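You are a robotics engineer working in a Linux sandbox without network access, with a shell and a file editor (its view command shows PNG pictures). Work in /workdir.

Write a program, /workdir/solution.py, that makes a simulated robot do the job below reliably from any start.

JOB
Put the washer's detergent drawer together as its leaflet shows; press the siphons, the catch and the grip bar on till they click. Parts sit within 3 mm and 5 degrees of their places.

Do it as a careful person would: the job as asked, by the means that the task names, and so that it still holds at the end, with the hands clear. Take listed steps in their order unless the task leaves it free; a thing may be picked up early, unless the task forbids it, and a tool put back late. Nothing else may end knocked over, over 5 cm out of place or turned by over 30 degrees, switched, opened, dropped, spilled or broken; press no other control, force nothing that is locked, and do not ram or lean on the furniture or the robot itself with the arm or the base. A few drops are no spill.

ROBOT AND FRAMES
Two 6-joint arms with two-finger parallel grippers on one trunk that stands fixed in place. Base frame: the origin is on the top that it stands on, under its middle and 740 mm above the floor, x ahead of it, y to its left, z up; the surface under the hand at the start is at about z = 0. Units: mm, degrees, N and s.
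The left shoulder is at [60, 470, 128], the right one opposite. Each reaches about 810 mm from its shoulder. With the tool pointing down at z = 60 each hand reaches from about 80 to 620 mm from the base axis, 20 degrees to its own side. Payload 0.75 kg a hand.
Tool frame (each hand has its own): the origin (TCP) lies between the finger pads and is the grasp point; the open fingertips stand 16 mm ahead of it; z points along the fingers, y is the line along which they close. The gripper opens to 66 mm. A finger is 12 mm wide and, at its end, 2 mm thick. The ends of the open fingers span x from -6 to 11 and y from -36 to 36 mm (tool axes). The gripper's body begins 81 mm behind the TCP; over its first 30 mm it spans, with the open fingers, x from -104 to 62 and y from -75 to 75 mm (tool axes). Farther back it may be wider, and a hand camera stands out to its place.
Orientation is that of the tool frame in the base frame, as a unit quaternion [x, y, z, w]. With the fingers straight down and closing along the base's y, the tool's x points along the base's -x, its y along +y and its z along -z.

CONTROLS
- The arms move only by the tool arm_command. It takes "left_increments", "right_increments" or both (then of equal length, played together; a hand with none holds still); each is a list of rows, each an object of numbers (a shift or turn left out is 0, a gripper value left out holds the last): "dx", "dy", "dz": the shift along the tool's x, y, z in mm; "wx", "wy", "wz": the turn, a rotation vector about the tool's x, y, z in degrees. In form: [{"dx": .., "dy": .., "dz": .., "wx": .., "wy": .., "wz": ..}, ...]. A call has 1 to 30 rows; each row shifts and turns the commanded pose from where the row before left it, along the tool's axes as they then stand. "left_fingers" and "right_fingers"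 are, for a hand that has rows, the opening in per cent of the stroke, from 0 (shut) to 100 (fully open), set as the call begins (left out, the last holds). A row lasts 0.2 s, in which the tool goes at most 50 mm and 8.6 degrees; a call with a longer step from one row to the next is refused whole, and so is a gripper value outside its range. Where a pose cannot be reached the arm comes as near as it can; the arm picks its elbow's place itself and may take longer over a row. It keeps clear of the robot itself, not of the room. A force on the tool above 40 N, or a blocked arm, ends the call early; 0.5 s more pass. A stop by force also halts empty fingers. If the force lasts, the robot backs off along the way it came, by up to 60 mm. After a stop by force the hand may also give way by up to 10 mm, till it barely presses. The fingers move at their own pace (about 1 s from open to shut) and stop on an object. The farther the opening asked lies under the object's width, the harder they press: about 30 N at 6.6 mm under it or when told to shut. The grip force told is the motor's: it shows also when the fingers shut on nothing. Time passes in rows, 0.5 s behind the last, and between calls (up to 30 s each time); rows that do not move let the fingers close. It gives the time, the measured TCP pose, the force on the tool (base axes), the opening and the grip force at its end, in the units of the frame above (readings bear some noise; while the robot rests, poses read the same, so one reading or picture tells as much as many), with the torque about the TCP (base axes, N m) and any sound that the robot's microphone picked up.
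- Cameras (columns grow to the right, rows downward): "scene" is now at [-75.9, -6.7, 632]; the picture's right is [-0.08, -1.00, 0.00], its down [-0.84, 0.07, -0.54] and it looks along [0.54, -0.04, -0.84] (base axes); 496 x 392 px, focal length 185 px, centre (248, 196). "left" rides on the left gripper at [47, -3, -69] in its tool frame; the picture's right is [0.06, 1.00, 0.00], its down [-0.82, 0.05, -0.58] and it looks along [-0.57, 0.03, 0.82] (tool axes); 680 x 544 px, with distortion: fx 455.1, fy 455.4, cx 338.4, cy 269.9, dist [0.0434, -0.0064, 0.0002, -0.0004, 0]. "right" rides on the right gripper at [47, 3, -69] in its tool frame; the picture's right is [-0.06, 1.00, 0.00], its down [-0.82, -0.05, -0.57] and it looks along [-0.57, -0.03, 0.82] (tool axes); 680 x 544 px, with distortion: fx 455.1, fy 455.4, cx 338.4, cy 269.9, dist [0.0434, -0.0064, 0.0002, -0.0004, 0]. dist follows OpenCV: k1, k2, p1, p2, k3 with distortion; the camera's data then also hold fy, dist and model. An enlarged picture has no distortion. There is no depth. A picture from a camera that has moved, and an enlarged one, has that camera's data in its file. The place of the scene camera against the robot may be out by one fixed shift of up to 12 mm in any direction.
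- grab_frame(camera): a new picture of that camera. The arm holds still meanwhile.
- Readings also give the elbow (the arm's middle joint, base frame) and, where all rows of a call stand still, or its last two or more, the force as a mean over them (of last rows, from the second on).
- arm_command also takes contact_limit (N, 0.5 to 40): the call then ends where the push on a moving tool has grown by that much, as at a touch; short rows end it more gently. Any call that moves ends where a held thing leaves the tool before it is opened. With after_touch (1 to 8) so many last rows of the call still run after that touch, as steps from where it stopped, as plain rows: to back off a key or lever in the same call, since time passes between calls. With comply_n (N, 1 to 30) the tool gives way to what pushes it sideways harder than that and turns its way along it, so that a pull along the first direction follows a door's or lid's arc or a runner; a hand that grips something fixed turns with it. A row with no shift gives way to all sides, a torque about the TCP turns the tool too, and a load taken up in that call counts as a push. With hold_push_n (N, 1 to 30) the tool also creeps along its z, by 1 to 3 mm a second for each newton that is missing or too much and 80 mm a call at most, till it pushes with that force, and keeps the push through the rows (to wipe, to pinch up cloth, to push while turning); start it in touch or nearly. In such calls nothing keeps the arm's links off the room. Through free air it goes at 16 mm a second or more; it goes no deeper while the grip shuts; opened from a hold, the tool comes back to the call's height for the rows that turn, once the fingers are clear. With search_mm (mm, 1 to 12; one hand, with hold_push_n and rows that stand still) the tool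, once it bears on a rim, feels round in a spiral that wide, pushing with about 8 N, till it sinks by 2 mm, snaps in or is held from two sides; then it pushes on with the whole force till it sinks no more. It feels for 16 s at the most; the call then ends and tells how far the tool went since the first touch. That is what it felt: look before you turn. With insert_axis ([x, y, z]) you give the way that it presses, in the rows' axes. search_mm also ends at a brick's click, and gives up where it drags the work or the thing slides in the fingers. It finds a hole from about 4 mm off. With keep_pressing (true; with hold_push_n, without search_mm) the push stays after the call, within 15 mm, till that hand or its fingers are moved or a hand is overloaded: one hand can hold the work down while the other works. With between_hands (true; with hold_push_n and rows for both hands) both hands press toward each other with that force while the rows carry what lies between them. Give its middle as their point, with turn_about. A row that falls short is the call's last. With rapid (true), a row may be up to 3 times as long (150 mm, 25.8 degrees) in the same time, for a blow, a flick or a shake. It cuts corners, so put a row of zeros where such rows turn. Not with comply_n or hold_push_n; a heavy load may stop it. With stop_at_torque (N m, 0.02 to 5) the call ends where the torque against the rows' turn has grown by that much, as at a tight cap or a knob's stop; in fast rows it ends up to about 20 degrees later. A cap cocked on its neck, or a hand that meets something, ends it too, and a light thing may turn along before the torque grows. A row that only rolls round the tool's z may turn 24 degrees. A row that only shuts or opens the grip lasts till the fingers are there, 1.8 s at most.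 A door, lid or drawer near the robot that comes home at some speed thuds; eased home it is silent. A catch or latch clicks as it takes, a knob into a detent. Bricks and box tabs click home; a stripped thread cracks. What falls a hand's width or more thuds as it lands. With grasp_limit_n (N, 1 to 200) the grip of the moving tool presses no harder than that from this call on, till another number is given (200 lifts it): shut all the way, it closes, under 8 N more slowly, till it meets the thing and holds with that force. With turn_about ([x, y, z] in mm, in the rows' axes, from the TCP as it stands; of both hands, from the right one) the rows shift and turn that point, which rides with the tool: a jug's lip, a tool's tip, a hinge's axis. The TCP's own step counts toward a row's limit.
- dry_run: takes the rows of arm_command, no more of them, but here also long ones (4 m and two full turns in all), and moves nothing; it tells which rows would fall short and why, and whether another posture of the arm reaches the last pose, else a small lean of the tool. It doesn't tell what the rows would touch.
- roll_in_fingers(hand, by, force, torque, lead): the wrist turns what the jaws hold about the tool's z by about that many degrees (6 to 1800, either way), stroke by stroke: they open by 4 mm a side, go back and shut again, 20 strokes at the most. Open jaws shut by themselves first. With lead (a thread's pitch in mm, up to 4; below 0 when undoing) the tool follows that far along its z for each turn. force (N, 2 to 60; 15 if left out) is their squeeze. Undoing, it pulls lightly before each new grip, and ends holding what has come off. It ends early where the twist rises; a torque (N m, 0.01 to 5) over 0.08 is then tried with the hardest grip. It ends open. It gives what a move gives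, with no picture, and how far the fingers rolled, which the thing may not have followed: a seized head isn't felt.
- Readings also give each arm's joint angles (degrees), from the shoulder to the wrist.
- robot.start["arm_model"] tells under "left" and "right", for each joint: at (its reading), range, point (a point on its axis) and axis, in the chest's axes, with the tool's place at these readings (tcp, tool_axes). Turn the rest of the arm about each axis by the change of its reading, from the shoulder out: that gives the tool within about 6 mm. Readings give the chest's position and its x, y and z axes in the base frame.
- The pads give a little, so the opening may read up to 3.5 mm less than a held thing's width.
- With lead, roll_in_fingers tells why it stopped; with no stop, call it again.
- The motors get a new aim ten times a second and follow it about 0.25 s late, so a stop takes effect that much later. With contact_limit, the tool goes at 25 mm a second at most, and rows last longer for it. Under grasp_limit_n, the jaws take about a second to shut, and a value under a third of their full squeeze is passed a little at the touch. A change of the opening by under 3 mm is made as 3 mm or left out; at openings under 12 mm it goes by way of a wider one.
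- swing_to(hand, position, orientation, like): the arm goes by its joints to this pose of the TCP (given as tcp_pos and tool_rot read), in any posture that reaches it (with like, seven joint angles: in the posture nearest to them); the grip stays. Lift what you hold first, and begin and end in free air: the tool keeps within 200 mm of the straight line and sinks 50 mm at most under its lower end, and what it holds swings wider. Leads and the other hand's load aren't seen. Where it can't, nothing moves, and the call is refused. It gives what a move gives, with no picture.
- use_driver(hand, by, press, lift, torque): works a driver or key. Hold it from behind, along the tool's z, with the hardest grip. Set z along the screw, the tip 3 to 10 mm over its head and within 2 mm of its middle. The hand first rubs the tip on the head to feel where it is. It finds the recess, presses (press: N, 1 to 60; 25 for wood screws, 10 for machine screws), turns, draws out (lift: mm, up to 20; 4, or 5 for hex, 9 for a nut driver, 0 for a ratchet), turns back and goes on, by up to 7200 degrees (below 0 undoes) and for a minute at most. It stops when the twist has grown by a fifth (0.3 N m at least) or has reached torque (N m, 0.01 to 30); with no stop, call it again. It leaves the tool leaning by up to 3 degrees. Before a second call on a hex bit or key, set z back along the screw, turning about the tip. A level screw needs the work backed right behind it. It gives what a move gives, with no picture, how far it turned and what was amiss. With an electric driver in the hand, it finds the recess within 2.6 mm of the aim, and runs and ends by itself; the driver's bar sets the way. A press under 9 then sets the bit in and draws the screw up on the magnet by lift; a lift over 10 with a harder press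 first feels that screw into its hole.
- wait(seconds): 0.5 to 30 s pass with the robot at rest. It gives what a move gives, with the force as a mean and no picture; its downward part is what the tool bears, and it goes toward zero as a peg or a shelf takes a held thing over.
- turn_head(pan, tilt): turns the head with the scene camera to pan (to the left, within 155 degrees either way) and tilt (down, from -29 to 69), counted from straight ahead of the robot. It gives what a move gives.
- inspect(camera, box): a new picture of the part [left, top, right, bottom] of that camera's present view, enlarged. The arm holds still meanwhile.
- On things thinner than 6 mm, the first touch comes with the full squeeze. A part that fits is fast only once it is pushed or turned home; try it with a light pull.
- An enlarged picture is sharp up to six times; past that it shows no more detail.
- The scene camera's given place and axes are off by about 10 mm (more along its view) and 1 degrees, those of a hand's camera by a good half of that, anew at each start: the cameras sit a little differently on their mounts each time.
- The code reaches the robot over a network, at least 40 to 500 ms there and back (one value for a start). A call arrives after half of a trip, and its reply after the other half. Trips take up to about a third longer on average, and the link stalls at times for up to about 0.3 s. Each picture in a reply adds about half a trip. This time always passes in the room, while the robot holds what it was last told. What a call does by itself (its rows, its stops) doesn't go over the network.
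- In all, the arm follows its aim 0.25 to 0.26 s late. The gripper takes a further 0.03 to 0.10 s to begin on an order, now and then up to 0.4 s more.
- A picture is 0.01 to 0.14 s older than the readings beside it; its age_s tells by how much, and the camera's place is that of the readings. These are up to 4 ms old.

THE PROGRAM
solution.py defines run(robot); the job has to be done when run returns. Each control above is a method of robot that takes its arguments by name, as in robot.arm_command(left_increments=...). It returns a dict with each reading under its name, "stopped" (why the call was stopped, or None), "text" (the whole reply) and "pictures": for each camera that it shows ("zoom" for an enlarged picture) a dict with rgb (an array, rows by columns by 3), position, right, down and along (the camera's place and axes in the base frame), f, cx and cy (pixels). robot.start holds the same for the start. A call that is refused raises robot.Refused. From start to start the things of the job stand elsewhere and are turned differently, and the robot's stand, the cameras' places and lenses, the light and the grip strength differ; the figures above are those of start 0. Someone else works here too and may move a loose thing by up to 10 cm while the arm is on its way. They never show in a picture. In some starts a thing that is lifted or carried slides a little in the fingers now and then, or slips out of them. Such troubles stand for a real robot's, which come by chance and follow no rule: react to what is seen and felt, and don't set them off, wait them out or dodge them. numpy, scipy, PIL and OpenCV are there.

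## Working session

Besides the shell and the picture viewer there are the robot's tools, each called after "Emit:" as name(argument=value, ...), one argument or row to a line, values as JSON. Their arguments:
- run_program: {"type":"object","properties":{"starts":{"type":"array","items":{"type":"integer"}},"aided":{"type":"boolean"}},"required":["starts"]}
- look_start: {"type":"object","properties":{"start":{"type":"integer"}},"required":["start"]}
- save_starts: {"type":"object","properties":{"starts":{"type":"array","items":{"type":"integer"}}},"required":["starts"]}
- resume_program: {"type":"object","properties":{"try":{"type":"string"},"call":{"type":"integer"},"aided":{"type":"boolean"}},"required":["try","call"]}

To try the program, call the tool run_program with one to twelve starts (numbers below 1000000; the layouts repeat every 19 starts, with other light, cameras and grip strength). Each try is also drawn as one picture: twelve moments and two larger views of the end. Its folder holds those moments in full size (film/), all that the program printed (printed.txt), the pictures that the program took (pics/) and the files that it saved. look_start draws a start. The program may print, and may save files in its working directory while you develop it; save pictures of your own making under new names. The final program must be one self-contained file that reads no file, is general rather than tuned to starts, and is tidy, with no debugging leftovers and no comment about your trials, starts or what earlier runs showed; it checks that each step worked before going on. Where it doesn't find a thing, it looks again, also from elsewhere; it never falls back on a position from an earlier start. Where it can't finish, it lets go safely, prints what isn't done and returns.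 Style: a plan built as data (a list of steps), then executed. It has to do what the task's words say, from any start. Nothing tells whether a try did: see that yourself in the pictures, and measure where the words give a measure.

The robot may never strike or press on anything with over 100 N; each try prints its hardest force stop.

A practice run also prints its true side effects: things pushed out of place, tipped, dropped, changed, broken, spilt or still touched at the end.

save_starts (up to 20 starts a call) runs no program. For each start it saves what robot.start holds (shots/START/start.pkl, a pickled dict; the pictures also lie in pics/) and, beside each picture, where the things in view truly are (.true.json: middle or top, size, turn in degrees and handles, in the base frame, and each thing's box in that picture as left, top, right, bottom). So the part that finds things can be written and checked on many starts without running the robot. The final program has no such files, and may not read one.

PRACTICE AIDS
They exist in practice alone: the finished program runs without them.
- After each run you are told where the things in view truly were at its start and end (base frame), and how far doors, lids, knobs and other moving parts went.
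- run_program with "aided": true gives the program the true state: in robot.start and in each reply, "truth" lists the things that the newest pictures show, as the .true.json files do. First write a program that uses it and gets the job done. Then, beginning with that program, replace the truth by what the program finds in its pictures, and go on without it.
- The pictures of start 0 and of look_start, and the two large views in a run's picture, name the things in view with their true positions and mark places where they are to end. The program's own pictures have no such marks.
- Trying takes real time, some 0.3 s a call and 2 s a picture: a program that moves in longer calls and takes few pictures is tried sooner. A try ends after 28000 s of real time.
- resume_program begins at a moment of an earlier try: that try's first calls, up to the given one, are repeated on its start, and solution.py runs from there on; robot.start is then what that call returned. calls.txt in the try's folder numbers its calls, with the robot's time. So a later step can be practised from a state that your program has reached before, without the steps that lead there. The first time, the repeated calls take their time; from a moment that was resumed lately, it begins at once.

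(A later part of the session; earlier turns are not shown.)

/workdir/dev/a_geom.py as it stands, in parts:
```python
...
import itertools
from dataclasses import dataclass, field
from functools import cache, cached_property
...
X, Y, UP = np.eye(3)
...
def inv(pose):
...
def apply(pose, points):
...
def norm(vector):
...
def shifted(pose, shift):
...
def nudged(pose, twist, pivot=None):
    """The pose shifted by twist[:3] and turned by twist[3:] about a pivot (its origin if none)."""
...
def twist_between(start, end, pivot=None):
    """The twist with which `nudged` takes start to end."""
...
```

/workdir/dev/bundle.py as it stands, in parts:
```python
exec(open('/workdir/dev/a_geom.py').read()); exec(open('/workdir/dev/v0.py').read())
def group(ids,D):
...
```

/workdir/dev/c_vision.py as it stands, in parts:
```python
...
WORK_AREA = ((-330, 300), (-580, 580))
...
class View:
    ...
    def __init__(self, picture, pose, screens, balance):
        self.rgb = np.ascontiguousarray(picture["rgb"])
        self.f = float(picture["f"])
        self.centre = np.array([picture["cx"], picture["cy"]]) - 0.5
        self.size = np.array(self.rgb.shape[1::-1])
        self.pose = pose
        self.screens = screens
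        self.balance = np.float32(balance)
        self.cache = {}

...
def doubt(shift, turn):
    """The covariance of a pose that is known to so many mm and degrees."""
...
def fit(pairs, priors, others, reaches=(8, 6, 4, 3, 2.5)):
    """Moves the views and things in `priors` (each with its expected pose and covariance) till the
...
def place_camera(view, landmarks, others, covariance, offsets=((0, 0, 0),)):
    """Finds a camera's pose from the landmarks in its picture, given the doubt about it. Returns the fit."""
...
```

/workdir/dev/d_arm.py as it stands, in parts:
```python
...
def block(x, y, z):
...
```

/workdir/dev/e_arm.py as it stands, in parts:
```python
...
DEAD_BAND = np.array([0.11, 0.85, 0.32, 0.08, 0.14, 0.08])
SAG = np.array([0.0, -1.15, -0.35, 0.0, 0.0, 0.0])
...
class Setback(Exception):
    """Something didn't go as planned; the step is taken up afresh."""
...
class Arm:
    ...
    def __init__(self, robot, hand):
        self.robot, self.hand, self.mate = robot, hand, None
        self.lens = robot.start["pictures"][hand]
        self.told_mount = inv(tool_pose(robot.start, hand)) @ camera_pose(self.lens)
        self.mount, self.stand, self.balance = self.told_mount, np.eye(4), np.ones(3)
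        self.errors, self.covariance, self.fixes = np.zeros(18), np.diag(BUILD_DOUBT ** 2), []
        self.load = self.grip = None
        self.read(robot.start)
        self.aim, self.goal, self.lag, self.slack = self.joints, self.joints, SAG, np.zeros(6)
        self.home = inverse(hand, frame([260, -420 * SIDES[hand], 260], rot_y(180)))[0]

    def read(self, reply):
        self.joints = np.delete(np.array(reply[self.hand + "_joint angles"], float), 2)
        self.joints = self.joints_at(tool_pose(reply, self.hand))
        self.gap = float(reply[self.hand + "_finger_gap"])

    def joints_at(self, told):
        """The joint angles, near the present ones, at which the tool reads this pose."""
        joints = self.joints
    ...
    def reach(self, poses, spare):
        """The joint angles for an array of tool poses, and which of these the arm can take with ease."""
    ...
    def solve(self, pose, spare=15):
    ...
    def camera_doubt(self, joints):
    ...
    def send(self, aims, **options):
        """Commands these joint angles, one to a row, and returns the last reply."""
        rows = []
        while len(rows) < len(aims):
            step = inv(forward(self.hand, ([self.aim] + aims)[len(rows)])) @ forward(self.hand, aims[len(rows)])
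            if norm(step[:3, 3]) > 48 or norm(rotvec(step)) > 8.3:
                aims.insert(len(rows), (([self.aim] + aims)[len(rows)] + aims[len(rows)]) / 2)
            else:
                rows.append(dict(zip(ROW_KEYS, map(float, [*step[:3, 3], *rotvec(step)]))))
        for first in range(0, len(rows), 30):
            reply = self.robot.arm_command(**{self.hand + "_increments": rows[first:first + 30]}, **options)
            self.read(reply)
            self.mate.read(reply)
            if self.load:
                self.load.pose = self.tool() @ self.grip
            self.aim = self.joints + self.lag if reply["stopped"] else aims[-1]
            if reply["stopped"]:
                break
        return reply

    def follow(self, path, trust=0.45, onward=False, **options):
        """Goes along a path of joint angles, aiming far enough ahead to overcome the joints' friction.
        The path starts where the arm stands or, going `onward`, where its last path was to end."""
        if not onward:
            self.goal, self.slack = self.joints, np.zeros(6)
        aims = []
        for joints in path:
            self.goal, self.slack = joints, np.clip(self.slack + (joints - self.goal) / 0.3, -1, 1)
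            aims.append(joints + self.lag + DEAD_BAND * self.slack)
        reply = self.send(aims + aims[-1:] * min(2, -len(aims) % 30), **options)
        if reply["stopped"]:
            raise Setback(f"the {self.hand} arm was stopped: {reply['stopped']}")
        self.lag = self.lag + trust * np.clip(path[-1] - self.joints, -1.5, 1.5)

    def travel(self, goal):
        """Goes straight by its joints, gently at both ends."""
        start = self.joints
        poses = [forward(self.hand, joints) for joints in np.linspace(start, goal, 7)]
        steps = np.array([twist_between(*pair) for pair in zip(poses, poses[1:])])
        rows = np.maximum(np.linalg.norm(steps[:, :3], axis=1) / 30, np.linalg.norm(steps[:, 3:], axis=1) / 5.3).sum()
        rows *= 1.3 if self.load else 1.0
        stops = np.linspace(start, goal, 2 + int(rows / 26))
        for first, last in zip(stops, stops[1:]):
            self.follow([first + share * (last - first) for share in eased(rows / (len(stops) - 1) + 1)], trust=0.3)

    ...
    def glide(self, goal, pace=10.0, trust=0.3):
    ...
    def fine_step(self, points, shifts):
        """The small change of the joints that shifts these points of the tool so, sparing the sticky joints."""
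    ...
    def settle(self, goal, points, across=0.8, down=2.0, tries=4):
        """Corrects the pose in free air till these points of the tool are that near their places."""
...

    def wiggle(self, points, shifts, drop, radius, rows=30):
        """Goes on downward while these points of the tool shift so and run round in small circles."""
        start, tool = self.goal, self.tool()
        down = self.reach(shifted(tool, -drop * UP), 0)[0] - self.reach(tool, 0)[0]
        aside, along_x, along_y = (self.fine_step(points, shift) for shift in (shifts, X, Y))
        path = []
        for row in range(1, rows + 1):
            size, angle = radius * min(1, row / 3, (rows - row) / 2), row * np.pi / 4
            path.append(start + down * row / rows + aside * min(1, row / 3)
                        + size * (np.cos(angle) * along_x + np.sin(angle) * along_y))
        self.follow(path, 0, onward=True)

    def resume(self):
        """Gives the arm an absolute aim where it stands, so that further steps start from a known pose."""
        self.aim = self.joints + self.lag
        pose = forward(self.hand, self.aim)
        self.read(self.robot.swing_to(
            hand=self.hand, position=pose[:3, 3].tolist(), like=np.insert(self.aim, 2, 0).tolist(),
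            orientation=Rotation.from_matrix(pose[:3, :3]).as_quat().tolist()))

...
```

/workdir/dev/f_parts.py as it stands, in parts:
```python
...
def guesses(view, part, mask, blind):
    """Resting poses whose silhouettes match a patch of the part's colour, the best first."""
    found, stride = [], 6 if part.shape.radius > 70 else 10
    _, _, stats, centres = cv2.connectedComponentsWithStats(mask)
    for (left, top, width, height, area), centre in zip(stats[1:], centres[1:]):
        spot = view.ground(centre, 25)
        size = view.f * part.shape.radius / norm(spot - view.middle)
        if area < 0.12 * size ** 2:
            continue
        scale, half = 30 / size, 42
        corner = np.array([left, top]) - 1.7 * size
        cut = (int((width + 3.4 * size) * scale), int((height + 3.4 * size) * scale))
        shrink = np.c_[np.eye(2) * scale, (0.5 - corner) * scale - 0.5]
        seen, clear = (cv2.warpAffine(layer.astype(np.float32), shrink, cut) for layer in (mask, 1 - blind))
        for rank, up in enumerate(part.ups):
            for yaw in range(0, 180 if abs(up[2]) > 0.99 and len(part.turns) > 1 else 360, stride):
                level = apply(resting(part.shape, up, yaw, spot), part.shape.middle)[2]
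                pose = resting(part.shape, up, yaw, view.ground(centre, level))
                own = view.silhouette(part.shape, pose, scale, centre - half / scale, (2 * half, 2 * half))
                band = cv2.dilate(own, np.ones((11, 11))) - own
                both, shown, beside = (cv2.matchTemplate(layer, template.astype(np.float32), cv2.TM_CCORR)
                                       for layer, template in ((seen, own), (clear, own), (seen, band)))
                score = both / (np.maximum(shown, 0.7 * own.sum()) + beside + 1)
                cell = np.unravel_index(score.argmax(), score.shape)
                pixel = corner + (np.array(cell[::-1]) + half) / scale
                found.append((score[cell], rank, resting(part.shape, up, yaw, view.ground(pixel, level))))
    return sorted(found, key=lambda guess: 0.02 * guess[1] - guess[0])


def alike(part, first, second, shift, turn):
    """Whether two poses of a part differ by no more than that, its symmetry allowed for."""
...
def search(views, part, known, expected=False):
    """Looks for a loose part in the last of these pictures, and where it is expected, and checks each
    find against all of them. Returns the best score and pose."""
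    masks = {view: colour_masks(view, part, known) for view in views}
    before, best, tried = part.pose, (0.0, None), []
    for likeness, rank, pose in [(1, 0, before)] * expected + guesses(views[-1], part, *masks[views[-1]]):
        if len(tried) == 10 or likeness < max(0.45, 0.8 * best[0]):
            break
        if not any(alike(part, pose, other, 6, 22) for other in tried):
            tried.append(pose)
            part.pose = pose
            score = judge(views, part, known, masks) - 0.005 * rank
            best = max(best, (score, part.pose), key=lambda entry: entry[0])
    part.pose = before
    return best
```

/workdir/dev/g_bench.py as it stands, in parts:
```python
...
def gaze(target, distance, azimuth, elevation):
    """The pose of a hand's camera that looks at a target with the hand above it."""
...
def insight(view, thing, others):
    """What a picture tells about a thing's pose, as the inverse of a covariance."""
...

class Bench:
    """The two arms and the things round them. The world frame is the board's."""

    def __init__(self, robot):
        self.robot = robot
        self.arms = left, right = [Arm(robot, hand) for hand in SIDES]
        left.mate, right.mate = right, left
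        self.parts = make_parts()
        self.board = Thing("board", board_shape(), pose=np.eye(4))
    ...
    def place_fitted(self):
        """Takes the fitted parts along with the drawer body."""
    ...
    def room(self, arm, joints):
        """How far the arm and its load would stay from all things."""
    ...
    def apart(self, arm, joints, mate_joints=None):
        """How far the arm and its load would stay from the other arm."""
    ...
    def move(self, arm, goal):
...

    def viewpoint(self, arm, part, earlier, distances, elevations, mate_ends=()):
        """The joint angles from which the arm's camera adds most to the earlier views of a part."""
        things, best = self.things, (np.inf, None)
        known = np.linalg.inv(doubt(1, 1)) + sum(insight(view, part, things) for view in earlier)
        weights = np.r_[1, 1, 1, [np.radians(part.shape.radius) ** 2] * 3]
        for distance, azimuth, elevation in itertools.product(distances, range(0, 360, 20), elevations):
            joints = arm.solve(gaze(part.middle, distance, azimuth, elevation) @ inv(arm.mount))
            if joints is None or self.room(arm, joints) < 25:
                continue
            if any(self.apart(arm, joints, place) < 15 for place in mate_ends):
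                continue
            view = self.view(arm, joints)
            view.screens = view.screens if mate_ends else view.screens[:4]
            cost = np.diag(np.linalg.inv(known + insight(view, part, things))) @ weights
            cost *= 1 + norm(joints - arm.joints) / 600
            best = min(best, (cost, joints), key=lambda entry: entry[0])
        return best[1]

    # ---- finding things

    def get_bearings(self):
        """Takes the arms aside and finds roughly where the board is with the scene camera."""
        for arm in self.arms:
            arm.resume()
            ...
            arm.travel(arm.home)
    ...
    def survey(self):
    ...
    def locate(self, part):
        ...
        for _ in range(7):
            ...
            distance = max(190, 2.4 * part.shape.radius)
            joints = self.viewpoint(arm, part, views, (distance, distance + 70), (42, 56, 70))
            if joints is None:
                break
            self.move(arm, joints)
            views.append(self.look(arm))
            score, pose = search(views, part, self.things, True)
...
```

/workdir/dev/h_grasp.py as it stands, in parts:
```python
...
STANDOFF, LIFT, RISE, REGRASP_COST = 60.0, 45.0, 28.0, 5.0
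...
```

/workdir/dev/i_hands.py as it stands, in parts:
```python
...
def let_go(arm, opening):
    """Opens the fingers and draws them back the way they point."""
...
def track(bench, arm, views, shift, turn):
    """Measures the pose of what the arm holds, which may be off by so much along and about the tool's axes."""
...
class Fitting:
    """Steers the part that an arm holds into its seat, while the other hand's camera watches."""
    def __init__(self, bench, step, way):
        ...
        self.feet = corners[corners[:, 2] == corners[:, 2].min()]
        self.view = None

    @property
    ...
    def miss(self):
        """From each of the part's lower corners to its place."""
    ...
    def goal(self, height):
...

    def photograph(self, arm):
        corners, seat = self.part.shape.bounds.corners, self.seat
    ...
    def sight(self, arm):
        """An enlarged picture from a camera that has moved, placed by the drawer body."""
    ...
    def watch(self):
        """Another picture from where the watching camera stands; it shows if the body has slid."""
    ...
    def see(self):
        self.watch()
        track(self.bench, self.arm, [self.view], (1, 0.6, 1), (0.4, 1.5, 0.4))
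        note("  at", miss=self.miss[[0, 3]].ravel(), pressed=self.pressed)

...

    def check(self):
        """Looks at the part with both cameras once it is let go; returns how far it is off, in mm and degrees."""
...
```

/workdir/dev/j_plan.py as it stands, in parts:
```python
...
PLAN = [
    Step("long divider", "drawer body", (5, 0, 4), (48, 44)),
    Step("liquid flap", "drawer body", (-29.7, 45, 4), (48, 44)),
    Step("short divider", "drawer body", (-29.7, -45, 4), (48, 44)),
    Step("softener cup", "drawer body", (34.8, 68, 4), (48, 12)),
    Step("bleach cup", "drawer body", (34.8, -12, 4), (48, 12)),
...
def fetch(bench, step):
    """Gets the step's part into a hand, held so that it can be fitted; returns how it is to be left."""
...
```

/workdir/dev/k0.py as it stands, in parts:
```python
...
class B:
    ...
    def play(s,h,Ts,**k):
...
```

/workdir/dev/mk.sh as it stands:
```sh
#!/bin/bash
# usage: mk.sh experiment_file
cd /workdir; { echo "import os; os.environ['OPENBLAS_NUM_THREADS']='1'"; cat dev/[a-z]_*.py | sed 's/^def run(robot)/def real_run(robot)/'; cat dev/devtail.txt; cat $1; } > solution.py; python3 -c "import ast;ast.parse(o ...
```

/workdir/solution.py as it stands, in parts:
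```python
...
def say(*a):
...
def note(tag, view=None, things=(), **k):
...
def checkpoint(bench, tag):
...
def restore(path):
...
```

```bash
cd /workdir; python3 - <<'E'
p='dev/e_arm.py'; s=open(p).read()
a=s.index("    def follow(self"); b=s.index("    def travel")
s=s[:a]+'''    def play(self, aims, **options):
        reply = self.send(aims + aims[-1:] * min(2, -len(aims) % 30), **options)
        if reply["stopped"]:
            raise Setback(f"the {self.hand} arm was stopped: {reply['stopped']}")
        return reply

    def follow(self, path, trust=0.45):
        """Goes along a path of joint angles, aiming far enough ahead to overcome the joints' friction."""
        aims, slack, last = [], np.zeros(6), self.joints
        for joints in path:
            slack, last = np.clip(slack + (joints - last) / 0.3, -1, 1), joints
            aims.append(joints + self.lag + DEAD_BAND * slack)
        self.play(aims)
        self.lag = self.lag + trust * np.clip(path[-1] - self.joints, -1.5, 1.5)

'''+s[b:]
s=s.replace("        self.aim, self.goal, self.lag, self.slack = self.joints, self.joints, SAG, np.zeros(6)\n","        self.aim, self.lag = self.joints, SAG\n")
a=s.index("    def wiggle(self"); b=s.index("    def resume")
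s=s[:a]+'''    def wiggle(self, aside, drop, points, radius, rows=26):
        """Moves the aim on by a small motion of the tool, then down, while these points of it sway so far."""
        tool = self.tool()
        here, level, low = self.reach(np.array([tool, aside @ tool, shifted(aside @ tool, -drop * UP)]), 0)[0]
        along_x, along_y = (self.fine_step(points, shift) for shift in (X, Y))
        aims = []
        for row in range(1, rows + 1):
            sway = np.sin(row * 2 * np.pi / 8.3) * along_x + np.sin(row * 2 * np.pi / 6.1) * along_y
            aims.append(self.aim + (level - here) * min(1, row / 3) + (low - level) * row / rows
                        + radius * min(1, row / 3, (rows - row) / 5) * sway)
        return self.play(aims)

'''+s[b:]
open(p,'w').write(s)

p='dev/f_parts.py'; s=open(p).read()
s=s.replace('''        if area < 0.12 * size ** 2:
            continue
''','''        if area < 0.12 * size ** 2 or not all(low < value < high for value, (low, high) in zip(spot, WORK_AREA)):
            continue
''')
s=s.replace('''        if not any(alike(part, pose, other, 6, 22) for other in tried):
''','''        if expected and best[0] > 0.64 and not alike(part, pose, before, 40, 180):
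            continue
        if not any(alike(part, pose, other, 6, 22) for other in tried):
''')
open(p,'w').write(s)

p='dev/c_vision.py'; s=open(p).read()
s=s.replace("        self.pose = pose\n        self.screens","        self.pose = self.told = pose\n        self.screens")
open(p,'w').write(s)

p='dev/i_hands.py'; s=open(p).read()
a=s.index("    def photograph(self, arm):"); b=s.index("    def check(self):")
s=s[:a]+'''    def sight(self, arm, earlier=None, slide=2.0):
        """An enlarged picture of the part and its seat, placed by the drawer body, which may have slid so far.
        With an earlier view from the same place the camera's pose is known well."""
        bench, body, corners, seat = self.bench, self.bench.body, self.part.shape.bounds.corners, self.seat
        around = seat[:3, 3] + block((-45, 45), (-45, 45), (45,))
        picture, joints = bench.photograph(arm, np.r_[apply(self.part.pose, corners), apply(seat, corners), around])
        view, own = bench.view(arm, joints, picture), arm.camera_doubt(joints)
        if earlier is not None:
            view.pose, own = earlier.pose @ inv(earlier.told) @ view.told, doubt(0.15, 0.03)
        priors = {view: (view.pose, own), body: (body.pose, doubt((slide, slide, 0.01), (0.01, 0.01, slide / 3)))}
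        place_camera(view, [body], bench.things, 2 * own + doubt((3, 3, 0), (0, 0, 0.6)))
        score = fit([(view, body)], priors, bench.things, (4, 3, 2.5)).score(view)
        bench.place_fitted()
        note("sight", score=score, off=twist_between(priors[view][0], view.pose, self.part.middle), body=twist_between(priors[body][0], body.pose, self.part.middle)[[0, 1, 5]])
        if score < 0.55:
            note("badsight", view, [body])
            raise Setback("the drawer body isn't where it was")
        return view

    def see(self):
        self.view = self.sight(self.arm.mate, self.view)
        score = track(self.bench, self.arm, [self.view], (1, 0.6, 1), (0.4, 1.5, 0.4))
        note("  at", miss=self.miss[[0, 3]].ravel(), pressed=self.arm.tool()[2, 3] - self.arm.tool(self.arm.aim - self.arm.lag)[2, 3], force=self.force)

    def measure(self):
        """Measures the held part and its host from two sides."""
        bench, arm, part, host, views = self.bench, self.arm, self.part, self.host, []
        ends = [place for place in (arm.joints, arm.solve(self.goal(0), 0)) if place is not None]
        distance, host_doubt = max(200, 2.2 * part.shape.radius), doubt(0.7, 0.5)
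        for slide in (2, 0.01):
            joints = bench.viewpoint(arm.mate, part, views, (distance, distance + 60), (22, 34, 48), ends)
            if joints is None:
                raise Setback(f"no view of the {part.name} in the hand")
            before = part.pose
            bench.move(arm.mate, joints)
            self.view = self.sight(arm.mate, slide=slide)
            for view in views:
                view.pose = part.pose @ inv(before) @ view.pose
            views.append(self.view)
            score = track(bench, arm, views, (2.5, 2, 2.5), (1.5, 5, 1.5))
            if host is not bench.body:
                was = host.pose
                result = fit([(self.view, host)], {host: (host.pose, host_doubt)}, bench.things, (8, 6, 4, 3, 2.5))
                host.on_body, host_doubt = inv(bench.body.pose) @ host.pose, result.covariance[host]
                note("host", self.view, [host], score=result.score(host), moved=twist_between(was, host.pose, self.seat[:3, 3]))
        if score < 0.4:
            raise Setback(f"the {part.name} isn't seen in the hand")

    def feel(self, drop, radius, rows=26):
        """Goes down so far, swaying, and corrects what the part is off to the sides."""
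        arm, feet = self.arm, apply(self.part.pose, self.feet)
        twist = twist_between(self.part.pose, shifted(self.seat, -self.miss[:, 2].mean() * UP), feet.mean(0))
        aside = nudged(np.eye(4), np.clip(0.7 * twist, -1.3, 1.3), feet.mean(0))
        reply = arm.wiggle(aside, drop, apply(arm.grip, self.feet), radius, rows)
        self.force = reply[arm.hand + "_wrist_force"][2]
        return reply

    def pass_lip(self, lip):
        """Feels the part past an edge that lies so high over its seat; tells whether it went in."""
        stalls = 0
        while self.height > lip - 3:
            before = self.height
            if stalls > 3 or np.ptp(self.miss[:, 2]) > 11:
                return False
            if self.height > lip + 7:
                self.feel(self.height - lip - 3, 0.8, 20)
            else:
                self.feel(0.7 if stalls else 2.5, 1.5 + 0.5 * stalls)
            self.see()
            stalls = stalls + 1 if self.height > before - 0.8 else 0
        return True

    def insert(self):
        """Gets the part past all the edges on the way to its seat."""
        arm, top = self.arm, self.step.lips[0]
        self.bench.move(arm, arm.solve(shifted(self.way.tool, (top + RISE) * UP), 0))
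        arm.glide(self.goal(top + 16))
        self.measure()
        for _ in range(4):
            arm.glide(self.goal(top + 8), 3)
            arm.settle(self.goal(top + 8), apply(arm.grip, self.feet), 1.5, 3, 2)
            self.feel(-self.miss[:, 2].max() - top - 3.5, 0.8, 12)
            self.see()
            if all(self.pass_lip(lip) for lip in self.step.lips):
                return
            note("retry")
            arm.glide(shifted(arm.tool(), (top + 16 + self.miss[:, 2].max()) * UP), 4, 0)
            self.see()
        raise Setback(f"the {self.part.name} doesn't go in")

    def lower(self):
        """Takes the part down to its seat between the guides that it has entered."""
        for _ in range(4):
            if self.height < 1.2:
                return
            self.feel(self.height + 0.5 if self.height > 6 else 2, 0.8, 10 + int(self.height / 3))
            self.see()

'''+s[b:]
s=s.replace('''        self.watch()
        views = [self.sight(self.arm), self.view]
''','''        self.view = self.sight(self.arm.mate, self.view)
        views = [self.sight(self.arm, slide=0.01), self.view]
''')
s=s.replace("        self.view = None\n","        self.view, self.force = None, 0.0\n")
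open(p,'w').write(s)

p='dev/e_arm.py'; s=open(p).read()
s=s.replace('''            self.read(reply)
            self.mate.read(reply)
            if self.load:
                self.load.pose = self.tool() @ self.grip
''','''            for arm in (self, self.mate):
                arm.read(reply)
''')
s=s.replace('''        self.gap = float(reply[self.hand + "_finger_gap"])
''','''        self.gap = float(reply[self.hand + "_finger_gap"])
        if self.load:
            self.load.pose = self.tool() @ self.grip
''')
open(p,'w').write(s)
E
cat > /tmp/x5.txt <<'E'
def do_step(b, step):
    say('STEP', step.part)
    f = Fitting(b, step, fetch(b, step)); f.insert(); arm = f.arm
    if step.clicks:
        checkpoint(b, 'in_' + step.part.replace(' ', '_'))
        if f.height > 11: f.feel(f.height - 8, 0.8, 16)
        for n in range(14):
            r = f.feel(2, 0, 5)
            say('press h %.1f' % f.height, 'F', r[arm.hand + '_wrist_force'], [k for k in r if k not in ('text',) and 'left' not in k and 'right' not in k] if n == 0 else '')
            if 'click' in r['text'] or r[arm.hand + '_wrist_force'][2] > 32: say(r['text'][-300:]); break
        f.see()
        arm.follow([arm.joints], 0)
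    else:
        f.lower()
    let_go(arm, f.way.opening)
    f.check()
    b.move(arm, arm.home)
    checkpoint(b, step.part.replace(' ', '_'))
def dev_run(robot):
    b = restore(f'/workdir/runs/022_start{START}/ck_survey.pkl')
    for step in PLAN: do_step(b, step)
E
echo "START=0" >> /tmp/x5.txt; dev/mk.sh /tmp/x5.txt
```

```text
(no output)
```

Emit:
resume_program(
  try="022_start0",
  call=41,
)

```text
start 0: the program ran to its end; ended at 650 s after 182 calls; force stops 0; side effects: drawer short is still touched; picture: runs/026_start0/film.png
truly, at the start (base frame, mm): long divider middle [251.0, 0.0, 33.0], turned -90.0 degrees; short divider middle [259.0, 310.0, 40.0], turned -90.0 degrees; liquid flap middle [319.0, 310.0, 40.0], turned -90.0 degrees; softener cup middle [343.0, -392.0, 39.0], turned -58.0 degrees; bleach cup middle [400.0, -258.0, 39.0], turned -94.0 degrees; front panel middle [449.0, 239.0, 46.0], turned -90.0 degrees; softener siphon middle [427.0, -345.0, 22.0], turned -104.0 degrees; bleach siphon middle [529.0, -379.0, 22.0], turned 24.0 degrees; release catch middle [233.0, -298.0, 18.0], turned 58.0 degrees; grip bar middle [419.0, 287.0, 17.0], turned -104.0 degrees; drawer body middle [389.0, 3.0, 37.0], turned -90.0 degrees; detergent drawer board middle [379.0, 10.0, 12.0], turned -90.0 degrees; detergent drawer leaflet middle [649.0, 10.0, 133.0], turned -90.0 degrees
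truly, at the end (base frame, mm): long divider middle [393.0, -2.0, 39.0], turned -90.0 degrees; short divider middle [360.0, -48.0, 107.0], turned 0.0 degrees; liquid flap middle [360.0, 44.0, 46.0], turned 0.0 degrees; softener cup middle [343.0, -392.0, 39.0], turned -58.0 degrees; bleach cup middle [400.0, -258.0, 39.0], turned -94.0 degrees; front panel middle [449.0, 238.0, 46.0], turned -90.0 degrees; softener siphon middle [427.0, -345.0, 22.0], turned -104.0 degrees; bleach siphon middle [529.0, -379.0, 22.0], turned 24.0 degrees; release catch middle [233.0, -298.0, 18.0], turned 58.0 degrees; grip bar middle [419.0, 287.0, 17.0], turned -104.0 degrees; drawer body middle [390.0, 2.0, 37.0], turned -90.0 degrees; detergent drawer board middle [379.0, 10.0, 12.0], turned -90.0 degrees; detergent drawer leaflet middle [649.0, 10.0, 133.0], turned -90.0 degrees
tion.py", line 1960, in run
    try: dev_run(robot)
         ~~~~~~~^^^^^^^
  File "solution.py", line 1983, in dev_run
    for step in PLAN: do_step(b, step)
                      ~~~~~~~^^^^^^^^^
  File "solution.py", line 1965, in do_step
    f = Fitting(b, step, fetch(b, step)); f.insert(); arm = f.arm
                                          ~~~~~~~~^^
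  File "solution.py", line 1818, in insert
    self.measure()
    ~~~~~~~~~~~~^^
  File "solution.py", line 1775, in measure
    bench.move(arm.mate, joints)
    ~~~~~~~~~~^^^^^^^^^^^^^^^^^^
  File "solution.py", line 1324, in move
    raise Setback(f"no free way for the {arm.hand} arm")
<run_path>.Setback: no free way for the right arm
```

```bash
cd /workdir; grep -v "_fix\|_track\|_locate\|lifted" runs/026*/dev.txt | cut -c1-170
```

```text
[41 0s] STEP long divider
[45 135s] plan part=long divider hand=left final=True leans=(29.90 30.00) width=3 joints=[47.2 34.7 76.1 27.7 50.5 -55.0]
[47 141s] v030_pregrasp score=0.92 n=195 moved=[0.17 -0.22 0.02 -0.01 0.02 0.09]
[53 154s] gripped gap=1.90 width=3 miss=[0.98 0.18 0.26 -0.21 0.19 -0.44] after=[0.26 -0.23 0.42 -0.27 0.09 -0.34]
[59 167s] sight score=0.76 off=[-0.41 0.04 -0.47 -0.01 0.20 -0.00] body=[-0.45 -0.26 -0.10]
[61 172s] sight score=0.76 off=[-0.72 0.05 -0.65 -0.14 -0.03 -0.02] body=[0.00 -0.00 0.00]
[65 180s] sight score=0.77 off=[0.02 -0.02 -0.08 -0.01 -0.01 -0.00] body=[-0.09 0.13 0.02]
[65 180s]   at miss=[-0.06 -0.74 -56.2 -0.27 -0.73 -55.8] pressed=3.17 force=-0.90
[67 186s] sight score=0.75 off=[0.02 -0.02 -0.10 -0.01 -0.01 0.00] body=[0.05 0.02 -0.01]
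[67 186s]   at miss=[-1.38 -0.09 -54.1 -1.69 -0.08 -53.0] pressed=6.69 force=2.00
[69 193s] sight score=0.76 off=[0.00 0.01 0.06 0.00 -0.00 0.00] body=[0.06 0.03 -0.02]
[69 193s]   at miss=[-0.78 0.26 -52.8 -0.99 0.27 -52.2] pressed=8.41 force=1.70
[71 200s] sight score=0.78 off=[0.01 -0.00 0.01 -0.00 -0.00 0.00] body=[0.02 0.03 -0.00]
[71 200s]   at miss=[-0.94 -0.62 -48.3 0.60 -0.68 -48.3] pressed=6.99 force=0.00
[73 207s] sight score=0.79 off=[0.01 -0.01 -0.02 -0.00 -0.00 0.00] body=[0.15 -0.10 -0.00]
[73 207s]   at miss=[0.21 -0.06 -46.0 -0.84 -0.02 -46.7] pressed=7.75 force=1.90
[75 214s] sight score=0.76 off=[0.01 -0.01 -0.02 -0.00 -0.00 -0.00] body=[-0.05 0.00 0.01]
[75 214s]   at miss=[-0.42 1.34 -45.8 -0.04 1.36 -41.5] pressed=7.56 force=2.70
[77 222s] sight score=0.78 off=[0.01 -0.00 -0.00 -0.00 -0.00 0.00] body=[0.03 -0.01 -0.00]
[77 222s]   at miss=[-0.13 0.49 -45.3 -0.37 0.53 -41.4] pressed=9.86 force=-0.70
[79 229s] sight score=0.76 off=[-0.00 0.01 0.04 0.00 0.00 0.00] body=[0.04 -0.01 0.00]
[79 229s]   at miss=[0.28 0.54 -45.2 0.66 0.60 -39.4] pressed=9.48 force=3.10
[81 236s] sight score=0.79 off=[0.01 -0.01 -0.02 -0.00 -0.00 -0.00] body=[-0.05 -0.25 0.00]
[81 236s]   at miss=[-2.04 0.52 -44.7 0.09 0.50 -39.2] pressed=10.14 force=3.90
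[83 243s] sight score=0.74 off=[0.01 -0.00 0.00 -0.00 -0.00 0.00] body=[0.06 0.05 -0.00]
[83 243s]   at miss=[1.07 0.95 -44.9 0.21 1.14 -36.0] pressed=11.15 force=2.70
[85 250s] sight score=0.76 off=[0.01 -0.01 -0.02 -0.00 -0.00 0.00] body=[-0.00 -0.06 -0.01]
[85 250s]   at miss=[0.24 1.84 -45.0 -0.08 2.11 -33.5] pressed=10.79 force=3.00
[85 250s] retry 
[87 253s] sight score=0.78 off=[0.01 0.01 -0.00 0.00 -0.00 -0.00] body=[-0.04 -0.03 0.04]
[87 253s]   at miss=[0.55 1.83 -66.0 0.16 2.04 -56.0] pressed=-19.70 force=3.00
[90 260s] sight score=0.76 off=[0.01 -0.02 -0.08 -0.01 -0.01 0.00] body=[0.12 0.09 -0.02]
[90 260s]   at miss=[0.13 2.37 -54.4 0.36 2.36 -53.5] pressed=9.34 force=3.60
[92 267s] sight score=0.78 off=[0.01 -0.01 -0.02 -0.00 -0.00 0.00] body=[0.02 -0.08 -0.01]
[92 267s]   at miss=[0.16 0.49 -46.8 0.50 0.48 -47.5] pressed=5.31 force=3.30
[94 274s] sight score=0.77 off=[0.01 0.00 0.00 0.00 -0.00 -0.00] body=[-0.03 -0.01 -0.00]
[94 274s]   at miss=[-1.07 0.39 -45.0 0.60 0.33 -44.6] pressed=5.39 force=-2.10
[96 281s] sight score=0.75 off=[-0.00 0.00 0.03 0.00 0.00 0.00] body=[0.10 -0.04 -0.01]
[96 281s]   at miss=[-0.70 1.46 -44.8 0.31 1.47 -39.9] pressed=5.49 force=0.40
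[98 288s] sight score=0.72 off=[0.01 -0.02 -0.05 -0.01 -0.00 -0.00] body=[-0.04 0.01 -0.00]
[98 288s]   at miss=[0.02 -0.27 -44.9 -0.37 -0.20 -39.7] pressed=5.99 force=0.60
[100 295s] sight score=0.78 off=[0.00 0.00 0.01 0.00 -0.00 0.00] body=[-0.01 -0.03 -0.02]
[100 295s]   at miss=[1.09 0.80 -45.0 0.55 0.88 -39.6] pressed=6.91 force=-1.20
[102 302s] sight score=0.74 off=[-0.00 0.02 0.09 0.01 0.00 -0.00] body=[-0.26 1.12 0.04]
[102 302s]   at miss=[2.10 3.67 -45.5 -0.20 3.84 -39.3] pressed=7.55 force=-0.30
[102 302s] retry 
[104 306s] sight score=0.74 off=[0.00 0.01 0.02 0.00 -0.00 -0.00] body=[-0.09 0.10 0.04]
[104 306s]   at miss=[2.43 4.22 -64.2 -0.05 4.37 -59.1] pressed=-16.50 force=-0.30
[108 313s] sight score=0.74 off=[-0.00 0.01 0.05 0.00 0.00 0.00] body=[0.01 0.02 -0.02]
[108 313s]   at miss=[0.40 0.63 -51.4 1.99 0.57 -51.2] pressed=2.43 force=2.70
[110 320s] sight score=0.76 off=[0.00 -0.00 0.00 -0.00 -0.00 -0.00] body=[-0.01 0.01 0.00]
[110 320s]   at miss=[1.11 0.19 -50.9 0.29 0.23 -50.7] pressed=4.62 force=-1.70
[112 327s] sight score=0.77 off=[0.01 -0.02 -0.06 -0.01 -0.00 0.00] body=[0.05 -0.01 -0.01]
[112 327s]   at miss=[-0.48 0.08 -48.7 -0.72 0.09 -48.1] pressed=3.03 force=0.30
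[114 334s] sight score=0.76 off=[-0.00 0.01 0.04 0.00 0.00 0.00] body=[-0.00 -0.02 -0.01]
[114 334s]   at miss=[0.41 -0.40 -45.5 0.58 -0.41 -46.2] pressed=3.14 force=-0.30
[116 342s] sight score=0.76 off=[0.00 -0.01 -0.02 -0.00 -0.00 0.00] body=[0.13 -0.03 -0.00]
[116 342s]   at miss=[-0.41 0.30 -45.4 -0.23 0.30 -43.9] pressed=4.34 force=2.10
[118 349s] sight score=0.75 off=[0.00 -0.00 0.00 -0.00 -0.00 -0.00] body=[-0.06 0.03 0.01]
[118 349s]   at miss=[-0.93 0.29 -45.0 1.17 0.22 -44.5] pressed=5.15 force=-1.60
[120 356s] sight score=0.75 off=[0.00 -0.01 -0.01 -0.00 -0.00 -0.00] body=[-0.01 0.00 0.00]
[120 356s]   at miss=[1.20 -0.27 -45.3 -1.11 -0.17 -44.1] pressed=5.63 force=-0.80
[122 363s] sight score=0.75 off=[-0.00 0.01 0.03 0.00 0.00 -0.00] body=[-0.04 -0.03 -0.01]
[122 363s]   at miss=[-2.21 0.22 -44.6 0.41 0.15 -42.0] pressed=5.06 force=-0.20
[124 370s] sight score=0.77 off=[0.00 -0.01 -0.02 -0.00 -0.00 0.00] body=[0.03 -0.01 -0.00]
[124 370s]   at miss=[0.46 1.12 -44.9 -0.38 1.20 -40.1] pressed=7.08 force=2.10
[126 377s] sight score=0.76 off=[-0.01 0.01 0.06 0.00 0.00 -0.00] body=[-0.02 -0.02 0.00]
[126 377s]   at miss=[0.41 0.48 -45.1 0.29 0.54 -39.5] pressed=7.69 force=3.40
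[128 384s] sight score=0.74 off=[0.00 -0.01 -0.01 -0.00 -0.00 -0.00] body=[-0.04 0.01 0.02]
[128 384s]   at miss=[-1.40 1.82 -47.1 -1.26 2.18 -33.4] pressed=7.66 force=1.40
[128 384s] retry 
[130 388s] sight score=0.76 off=[0.01 0.01 0.01 0.00 -0.00 -0.00] body=[-0.02 0.03 0.03]
[130 388s]   at miss=[-0.95 1.90 -71.8 -0.92 2.28 -58.0] pressed=-16.33 force=1.40
[133 394s] sight score=0.75 off=[0.01 -0.01 -0.02 -0.00 -0.00 -0.00] body=[-0.02 0.02 -0.01]
[133 394s]   at miss=[-0.66 1.05 -53.5 0.50 1.01 -53.6] pressed=7.24 force=1.90
[135 401s] sight score=0.75 off=[0.00 -0.00 -0.01 -0.00 -0.00 0.00] body=[0.04 -0.04 -0.02]
[135 401s]   at miss=[-0.91 0.93 -48.1 -0.28 0.91 -45.9] pressed=3.00 force=1.80
[137 408s] sight score=0.73 off=[0.01 -0.01 -0.03 -0.00 -0.00 -0.00] body=[-0.00 -0.03 0.00]
[137 408s]   at miss=[1.27 0.98 -48.2 0.15 1.04 -46.1] pressed=5.93 force=2.30
[139 416s] sight score=0.75 off=[0.00 0.01 0.02 0.00 -0.00 0.00] body=[0.00 0.09 -0.00]
[139 416s]   at miss=[0.31 -0.22 -46.8 -0.21 -0.20 -45.5] pressed=5.72 force=-0.40
[141 423s] sight score=0.72 off=[0.00 -0.01 -0.02 -0.00 -0.00 0.00] body=[-0.00 -0.05 -0.01]
[141 423s]   at miss=[-0.42 -0.51 -41.4 0.02 -0.53 -40.9] pressed=3.13 force=3.00
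[143 430s] sight score=0.73 off=[-0.00 -0.00 -0.01 -0.00 -0.00 0.00] body=[0.18 -0.27 -0.03]
[143 430s]   at miss=[-0.17 -0.37 -40.2 -0.01 -0.38 -40.3] pressed=5.14 force=3.20
[145 436s] sight score=0.75 off=[-0.01 0.02 0.00 0.00 0.00 0.00] body=[1.04 -1.69 0.03]
[145 436s]   at miss=[0.64 -1.17 -3.51 -0.55 -1.10 -7.1] pressed=11.67 force=4.60
[147 440s] sight score=0.70 off=[-0.01 0.02 0.05 0.00 0.00 0.00] body=[0.06 -0.04 0.00]
[147 440s]   at miss=[-0.59 -0.97 2.55 -0.61 -0.91 -2.73] pressed=14.48 force=14.10
[149 444s] sight score=0.70 off=[-0.00 0.02 0.04 0.00 0.00 -0.00] body=[0.04 -0.09 0.03]
[149 444s]   at miss=[-0.44 -1.25 2.66 -0.66 -1.20 -1.87] pressed=16.31 force=13.20
[151 448s] sight score=0.73 off=[-0.00 0.00 0.00 0.00 -0.00 0.00] body=[0.11 -0.13 0.03]
[151 448s]   at miss=[-0.19 -1.84 3.49 -0.99 -1.76 -1.85] pressed=18.13 force=12.30
[156 458s] sight score=0.76 off=[0.01 -0.00 -0.03 -0.00 -0.00 0.00] body=[0.01 0.03 -0.00]
[157 458s] sight score=0.72 off=[-0.51 -0.65 0.65 0.01 -0.05 -0.10] body=[0.00 0.00 0.00]
[157 458s] v075_check score=0.92 off=[0.28 1.22 -0.83 1.05 -0.64 -0.08]
[157 458s] v076_check 
[158 464s] CHECKPOINT long_divider call 158 cpu 17
[158 464s] STEP liquid flap
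[162 475s] plan part=liquid flap hand=left final=True leans=(19.87 19.99) width=3 joints=[61.1 29.9 79.0 -18.4 64.0 -109.2]
[164 479s] v082_pregrasp score=0.87 n=74 moved=[0.38 -0.43 0.20 -0.03 -0.15 0.01]
[168 489s] gripped gap=2.20 width=3 miss=[-0.14 -0.89 -1.49 0.20 0.02 0.25] after=[0.06 -0.59 -1.10 0.12 -0.06 0.24]
[177 518s] sight score=0.70 off=[-0.11 -0.22 -0.57 -0.13 -0.04 0.01] body=[0.48 -0.35 0.06]
[181 528s] sight score=0.82 off=[0.01 -0.07 -0.01 -0.05 0.02 -0.00] body=[-0.00 -0.00 0.00]
[184 534s] sight score=0.81 off=[-0.04 -0.01 -0.14 -0.01 0.02 -0.00] body=[-0.02 0.45 0.01]
[184 534s]   at miss=[0.99 -0.50 -50.4 0.97 -0.09 -50.2] pressed=8.32 force=4.00
[186 541s] sight score=0.82 off=[0.01 0.01 0.06 0.00 -0.01 0.00] body=[-0.10 -0.27 -0.03]
[186 541s]   at miss=[-0.08 -1.03 -44.1 -0.07 -1.19 -43.7] pressed=4.68 force=0.50
[188 548s] sight score=0.82 off=[-0.01 0.00 -0.02 0.00 0.01 -0.00] body=[0.06 0.06 -0.00]
[188 548s]   at miss=[-0.24 -0.17 -40.9 -0.23 -0.36 -41.0] pressed=4.33 force=1.90
[190 555s] sight score=0.82 off=[-0.03 -0.01 -0.11 -0.01 0.01 -0.00] body=[0.04 0.07 0.00]
[190 555s]   at miss=[-0.27 -0.35 -39.1 -0.26 -0.58 -38.9] pressed=4.80 force=1.40
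[192 562s] sight score=0.85 off=[-0.01 0.00 -0.02 0.00 0.00 0.00] body=[-0.07 -0.21 -0.01]
[192 562s]   at miss=[-1.28 0.05 -2.80 -1.30 0.49 -2.99] pressed=8.41 force=3.50
[194 566s] sight score=0.86 off=[0.01 0.00 0.02 -0.00 -0.00 0.00] body=[-0.03 -0.34 0.03]
[194 566s]   at miss=[-0.47 -1.05 0.04 -0.47 -1.02 0.00] pressed=7.45 force=2.60
[199 575s] sight score=0.87 off=[0.00 -0.00 -0.04 -0.00 -0.00 0.00] body=[0.01 -0.11 0.00]
[200 575s] sight score=0.78 off=[0.18 -0.67 0.05 -0.12 -0.01 -0.14] body=[-0.00 -0.00 0.00]
[200 575s] v091_check score=0.86 off=[0.10 0.45 -0.25 0.09 -0.01 -0.15]
[200 575s] v092_check 
[202 586s] CHECKPOINT liquid_flap call 202 cpu 22
[202 586s] STEP short divider
[206 597s] plan part=short divider hand=left final=True leans=(40.00 39.99) width=3 joints=[71.4 44.8 59.3 -40.0 68.8 -93.0]
[208 601s] v098_pregrasp score=0.85 n=130 moved=[0.31 -0.76 0.37 -0.02 -0.13 0.06]
[213 613s] gripped gap=2.10 width=3 miss=[-0.74 -0.03 -0.00 -0.12 -0.41 -0.69] after=[-0.11 -0.32 -0.12 -0.12 -0.23 -0.26]
[223 650s] sight score=0.75 off=[0.15 -0.26 -0.15 -0.10 -0.13 0.00] body=[0.19 0.23 -0.01]
[223 650s] Traceback (most recent call last):
  File "solution.py", line 1960, in run
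    try: dev_run(robot)
         ~~~~~~~^^^^^^^
  File "solution.py", line 1983, in dev_run
    for step in PLAN: do_step(b, step)
                      ~~~~~~~^^^^^^^^^
  File "solution.py", line 1965, in do_step
    f = Fitting(b, step, fetch(b, step)); f.insert(); arm = f.arm
                                          ~~~~~~~~^^
  File "solution.py", line 1818, in insert
    self.measure()
    ~~~~~~~~~~~~^^
  File "solution.py", line 1775, in measure
    bench.move(arm.mate, joints)
    ~~~~~~~~~~^^^^^^^^^^^^^^^^^^
  File "solution.py", line 1324, in move
    raise Setback(f"no free way for the {arm.hand} arm")
<run_path>.Setback: no free way for the right arm
```

```bash
cd /workdir; python3 - <<'E'
p='dev/g_bench.py'; s=open(p).read()
a=s.index("    def viewpoint(self"); b=s.index("    # ---- finding things")
s=s[:a]+'''    def viewpoints(self, arm, target, distances, elevations, mate_ends=()):
        """The joint angles from which the arm's camera can look at a spot, keeping clear of the other arm
        at these angles of its joints."""
        found = []
        for distance, azimuth, elevation in itertools.product(distances, range(0, 360, 20), elevations):
            joints = arm.solve(gaze(target, distance, azimuth, elevation) @ inv(arm.mount))
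            if joints is not None and self.room(arm, joints) > 25:
                if all(self.apart(arm, joints, place) > 15 for place in mate_ends):
                    found.append(joints)
        return found

    def insights(self, arm, posts, part):
        """What the camera would tell about the part's pose from each of these places."""
        views = [self.view(arm, joints) for joints in posts]
        for view in views:
            view.screens = view.screens if arm.mate.load else view.screens[:4]
        return [insight(view, part, self.things) for view in views]

    def take_best(self, arm, posts, costs):
        """Goes to the cheapest of these places to which there is a free way."""
        costs = [cost * (1 + norm(joints - arm.joints) / 600) for joints, cost in zip(posts, costs)]
        for index in np.argsort(costs)[:8]:
            with suppress(NoWay):
                return self.move(arm, posts[index])
        raise NoWay(f"the {arm.hand} camera can't get a good view")

'''+s[b:]
s=s.replace('''            raise Setback(f"no free way for the {arm.hand} arm")''','''            raise NoWay(f"no free way for the {arm.hand} arm")''')
s=s.replace('''class Bench:''','''def vagueness(part, information):
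    """How unsure a part's pose stays with this information, in square millimetres."""
    weights = np.r_[1, 1, 1, [np.radians(part.shape.radius) ** 2] * 3]
    return np.diag(np.linalg.inv(information + np.eye(6))) @ weights


class NoWay(Setback):
    """An arm can't get where it should, and hasn't moved."""


class Bench:''')
s=s.replace('''            joints = self.viewpoint(arm, part, views, (distance, distance + 70), (42, 56, 70))
            if joints is None:
                break
            self.move(arm, joints)
''','''            posts = self.viewpoints(arm, part.middle, (distance, distance + 70), (42, 56, 70))
            known = sum(insight(view, part, self.things) for view in views)
            self.take_best(arm, posts, [vagueness(part, known + more) for more in self.insights(arm, posts, part)])
''')
open(p,'w').write(s)
p='dev/a_geom.py'; s=open(p).read()
s=s.replace("from dataclasses","from contextlib import suppress\nfrom dataclasses")
open(p,'w').write(s)

p='dev/e_arm.py'; s=open(p).read()
a=s.index("    def wiggle(self"); b=s.index("    def resume")
s=s[:a]+'''    def wiggle(self, aside, onward, points, sway):
        """Moves the aim by one small motion of the tool at once and by another one evenly, while these
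        points of the tool sway by the given x and y, a pair to a row."""
        tool = self.tool()
        here, start, end = self.reach(np.array([tool, aside @ tool, onward @ aside @ tool]), 0)[0]
        sway = sway @ np.array([self.fine_step(points, shift) for shift in (X, Y)])
        return self.play([self.aim + (start - here) * min(1, row / 3) + (end - start) * row / len(sway) + step
                          for row, step in enumerate(sway, 1)])

'''+s[b:]
s+='''

def swaying(radius, rows, turns=(3.1, 4.2)):
    """Shifts along x and y, from row to row, that sweep a small square and die down."""
    row = np.arange(1, rows + 1)[:, None]
    return radius * np.minimum(np.minimum(row / 2, (rows - row) / 3), 1) * np.sin(2 * np.pi * row * turns / 26)
'''
open(p,'w').write(s)

p='dev/i_hands.py'; s=open(p).read()
a=s.index("    def measure(self):"); b=s.index("    def check(self):")
s=s[:a]+'''    def lookouts(self):
        """Places for the watching camera, with how well each adds a second view and how well it serves alone."""
        bench, arm, part = self.bench, self.arm, self.part
        now, distance = (arm.joints, part.pose), max(200, 2.2 * part.shape.radius)
        seated = arm.reach(self.goal(0), 0)[0], self.seat
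        posts = bench.viewpoints(arm.mate, (part.middle + apply(self.seat, part.shape.middle)) / 2,
                                 (distance, distance + 60), (24, 36, 50), (now[0], seated[0]))
        if not posts:
            raise Setback(f"no view of the {part.name} in the hand")
        told = []
        for arm.joints, part.pose in (seated, now):
            told.append(bench.insights(arm.mate, posts, part))
        alone = [0.3 * vagueness(part, low) + vagueness(part, high) for low, high in zip(*told)]
        return posts, [vagueness(part, told[1][np.argmin(alone)] + high) for high in told[1]], alone

    def measure(self):
        """Measures the held part and its host from two sides."""
        bench, arm, part, host, views = self.bench, self.arm, self.part, self.host, []
        (posts, *rankings), host_doubt = self.lookouts(), doubt(0.7, 0.5)
        for costs, slide in zip(rankings, (2, 0.01)):
            before = part.pose
            bench.take_best(arm.mate, posts, costs)
            self.view = self.sight(arm.mate, slide=slide)
            for view in views:
                view.pose = part.pose @ inv(before) @ view.pose
            views.append(self.view)
            score = track(bench, arm, views, (2.5, 2, 2.5), (1.5, 5, 1.5))
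            if host is not bench.body:
                was = host.pose
                result = fit([(self.view, host)], {host: (host.pose, host_doubt)}, bench.things, (8, 6, 4, 3, 2.5))
                host.on_body, host_doubt = inv(bench.body.pose) @ host.pose, result.covariance[host]
                note("host", self.view, [host], score=result.score(host), moved=twist_between(was, host.pose, self.seat[:3, 3]))
        if score < 0.4:
            raise Setback(f"the {part.name} isn't seen in the hand")

    def feel(self, drop, sway, lever=0.0):
        """Goes down so far, swaying, and corrects what the part is off to the sides and tilted. A part that
        has turned in the fingers is tilted back further by `lever`, to bear on its high end."""
        arm, middle = self.arm, apply(self.part.pose, self.feet).mean(0)
        twist = twist_between(self.part.pose, shifted(self.seat, -self.miss[:, 2].mean() * UP), middle)
        closing = arm.tool()[:3, 1]
        tilt = 0.7 * twist[3:] * [1, 1, 0] + lever * (twist[3:] @ closing) * closing
        aside = nudged(np.eye(4), np.clip(0.7 * twist, -2, 2) * [1, 1, 0, 0, 0, 1], middle)
        onward = nudged(np.eye(4), np.r_[0, 0, -drop, np.clip(tilt, -2.5, 2.5)], middle)
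        reply = arm.wiggle(aside, onward, apply(arm.grip, self.feet), sway)
        self.force = reply[arm.hand + "_wrist_force"][2]
        return reply

    def pass_lip(self, lip):
        """Feels the part past an edge that lies so high over its seat; tells whether it went in."""
        stalls = 0
        while self.height > lip - 2.5:
            before, askew = self.height, np.ptp(self.miss[:, 2])
            if stalls > 3 or askew > 13:
                return False
            if before > lip + 8:
                self.feel(before - lip - 3, swaying(0.8, 6 + int(before - lip) // 3))
            elif before < lip + 2 and askew > 3:
                self.feel(np.clip(4 - askew / 2, 0, 2), swaying(2.2 + 0.3 * stalls, 26, (1, 1.5)), lever=0.9)
            else:
                self.feel(1.2 if stalls else 3.5, swaying(1.6 + 0.4 * stalls, 26))
            self.see()
            stalls = stalls + 1 if self.height > before - 0.8 and self.height < lip + 2 else 0
        return True

    def insert(self):
        """Gets the part past all the edges on the way to its seat."""
        arm, top = self.arm, self.step.lips[0]
        self.bench.move(arm, arm.solve(shifted(self.way.tool, (top + RISE) * UP), 0))
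        arm.glide(self.goal(top + 16))
        self.measure()
        for _ in range(4):
            arm.glide(self.goal(top + 12), 3)
            arm.glide(self.goal(top + 3.5), 2)
            self.see()
            if all(self.pass_lip(lip) for lip in self.step.lips):
                return
            note("retry")
            arm.glide(shifted(arm.tool(), (top + 16 + self.miss[:, 2].max()) * UP), 4, 0)
            self.see()
        raise Setback(f"the {self.part.name} doesn't go in")

    def lower(self):
        """Takes the part down to its seat between the guides that it has entered."""
        for _ in range(4):
            lowest = -self.miss[:, 2].mean()
            if lowest < 1 or lowest < 3 and self.force > 9:
                return
            self.feel(lowest + 1, swaying(0.8, 6 + int(lowest / 3)))
            self.see()

'''+s[b:]
open(p,'w').write(s)
E
sed -i 's/f.feel(f.height - 8, 0.8, 16)/f.feel(f.height - 8, swaying(0.8, 12))/; s/f.feel(2, 0, 5)/f.feel(2, swaying(0, 3))/' /tmp/x5.txt
cat > /tmp/x6.txt <<'E'
def dev_run(robot):
    b = Bench(robot); b.survey(); checkpoint(b, 'survey')
    for step in PLAN: do_step(b, step)
E
sed '/^def dev_run/,$d' /tmp/x5.txt > /tmp/step.txt; cat /tmp/step.txt /tmp/x6.txt > /tmp/x7.txt; dev/mk.sh /tmp/x7.txt
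```

```text
(no output)
```

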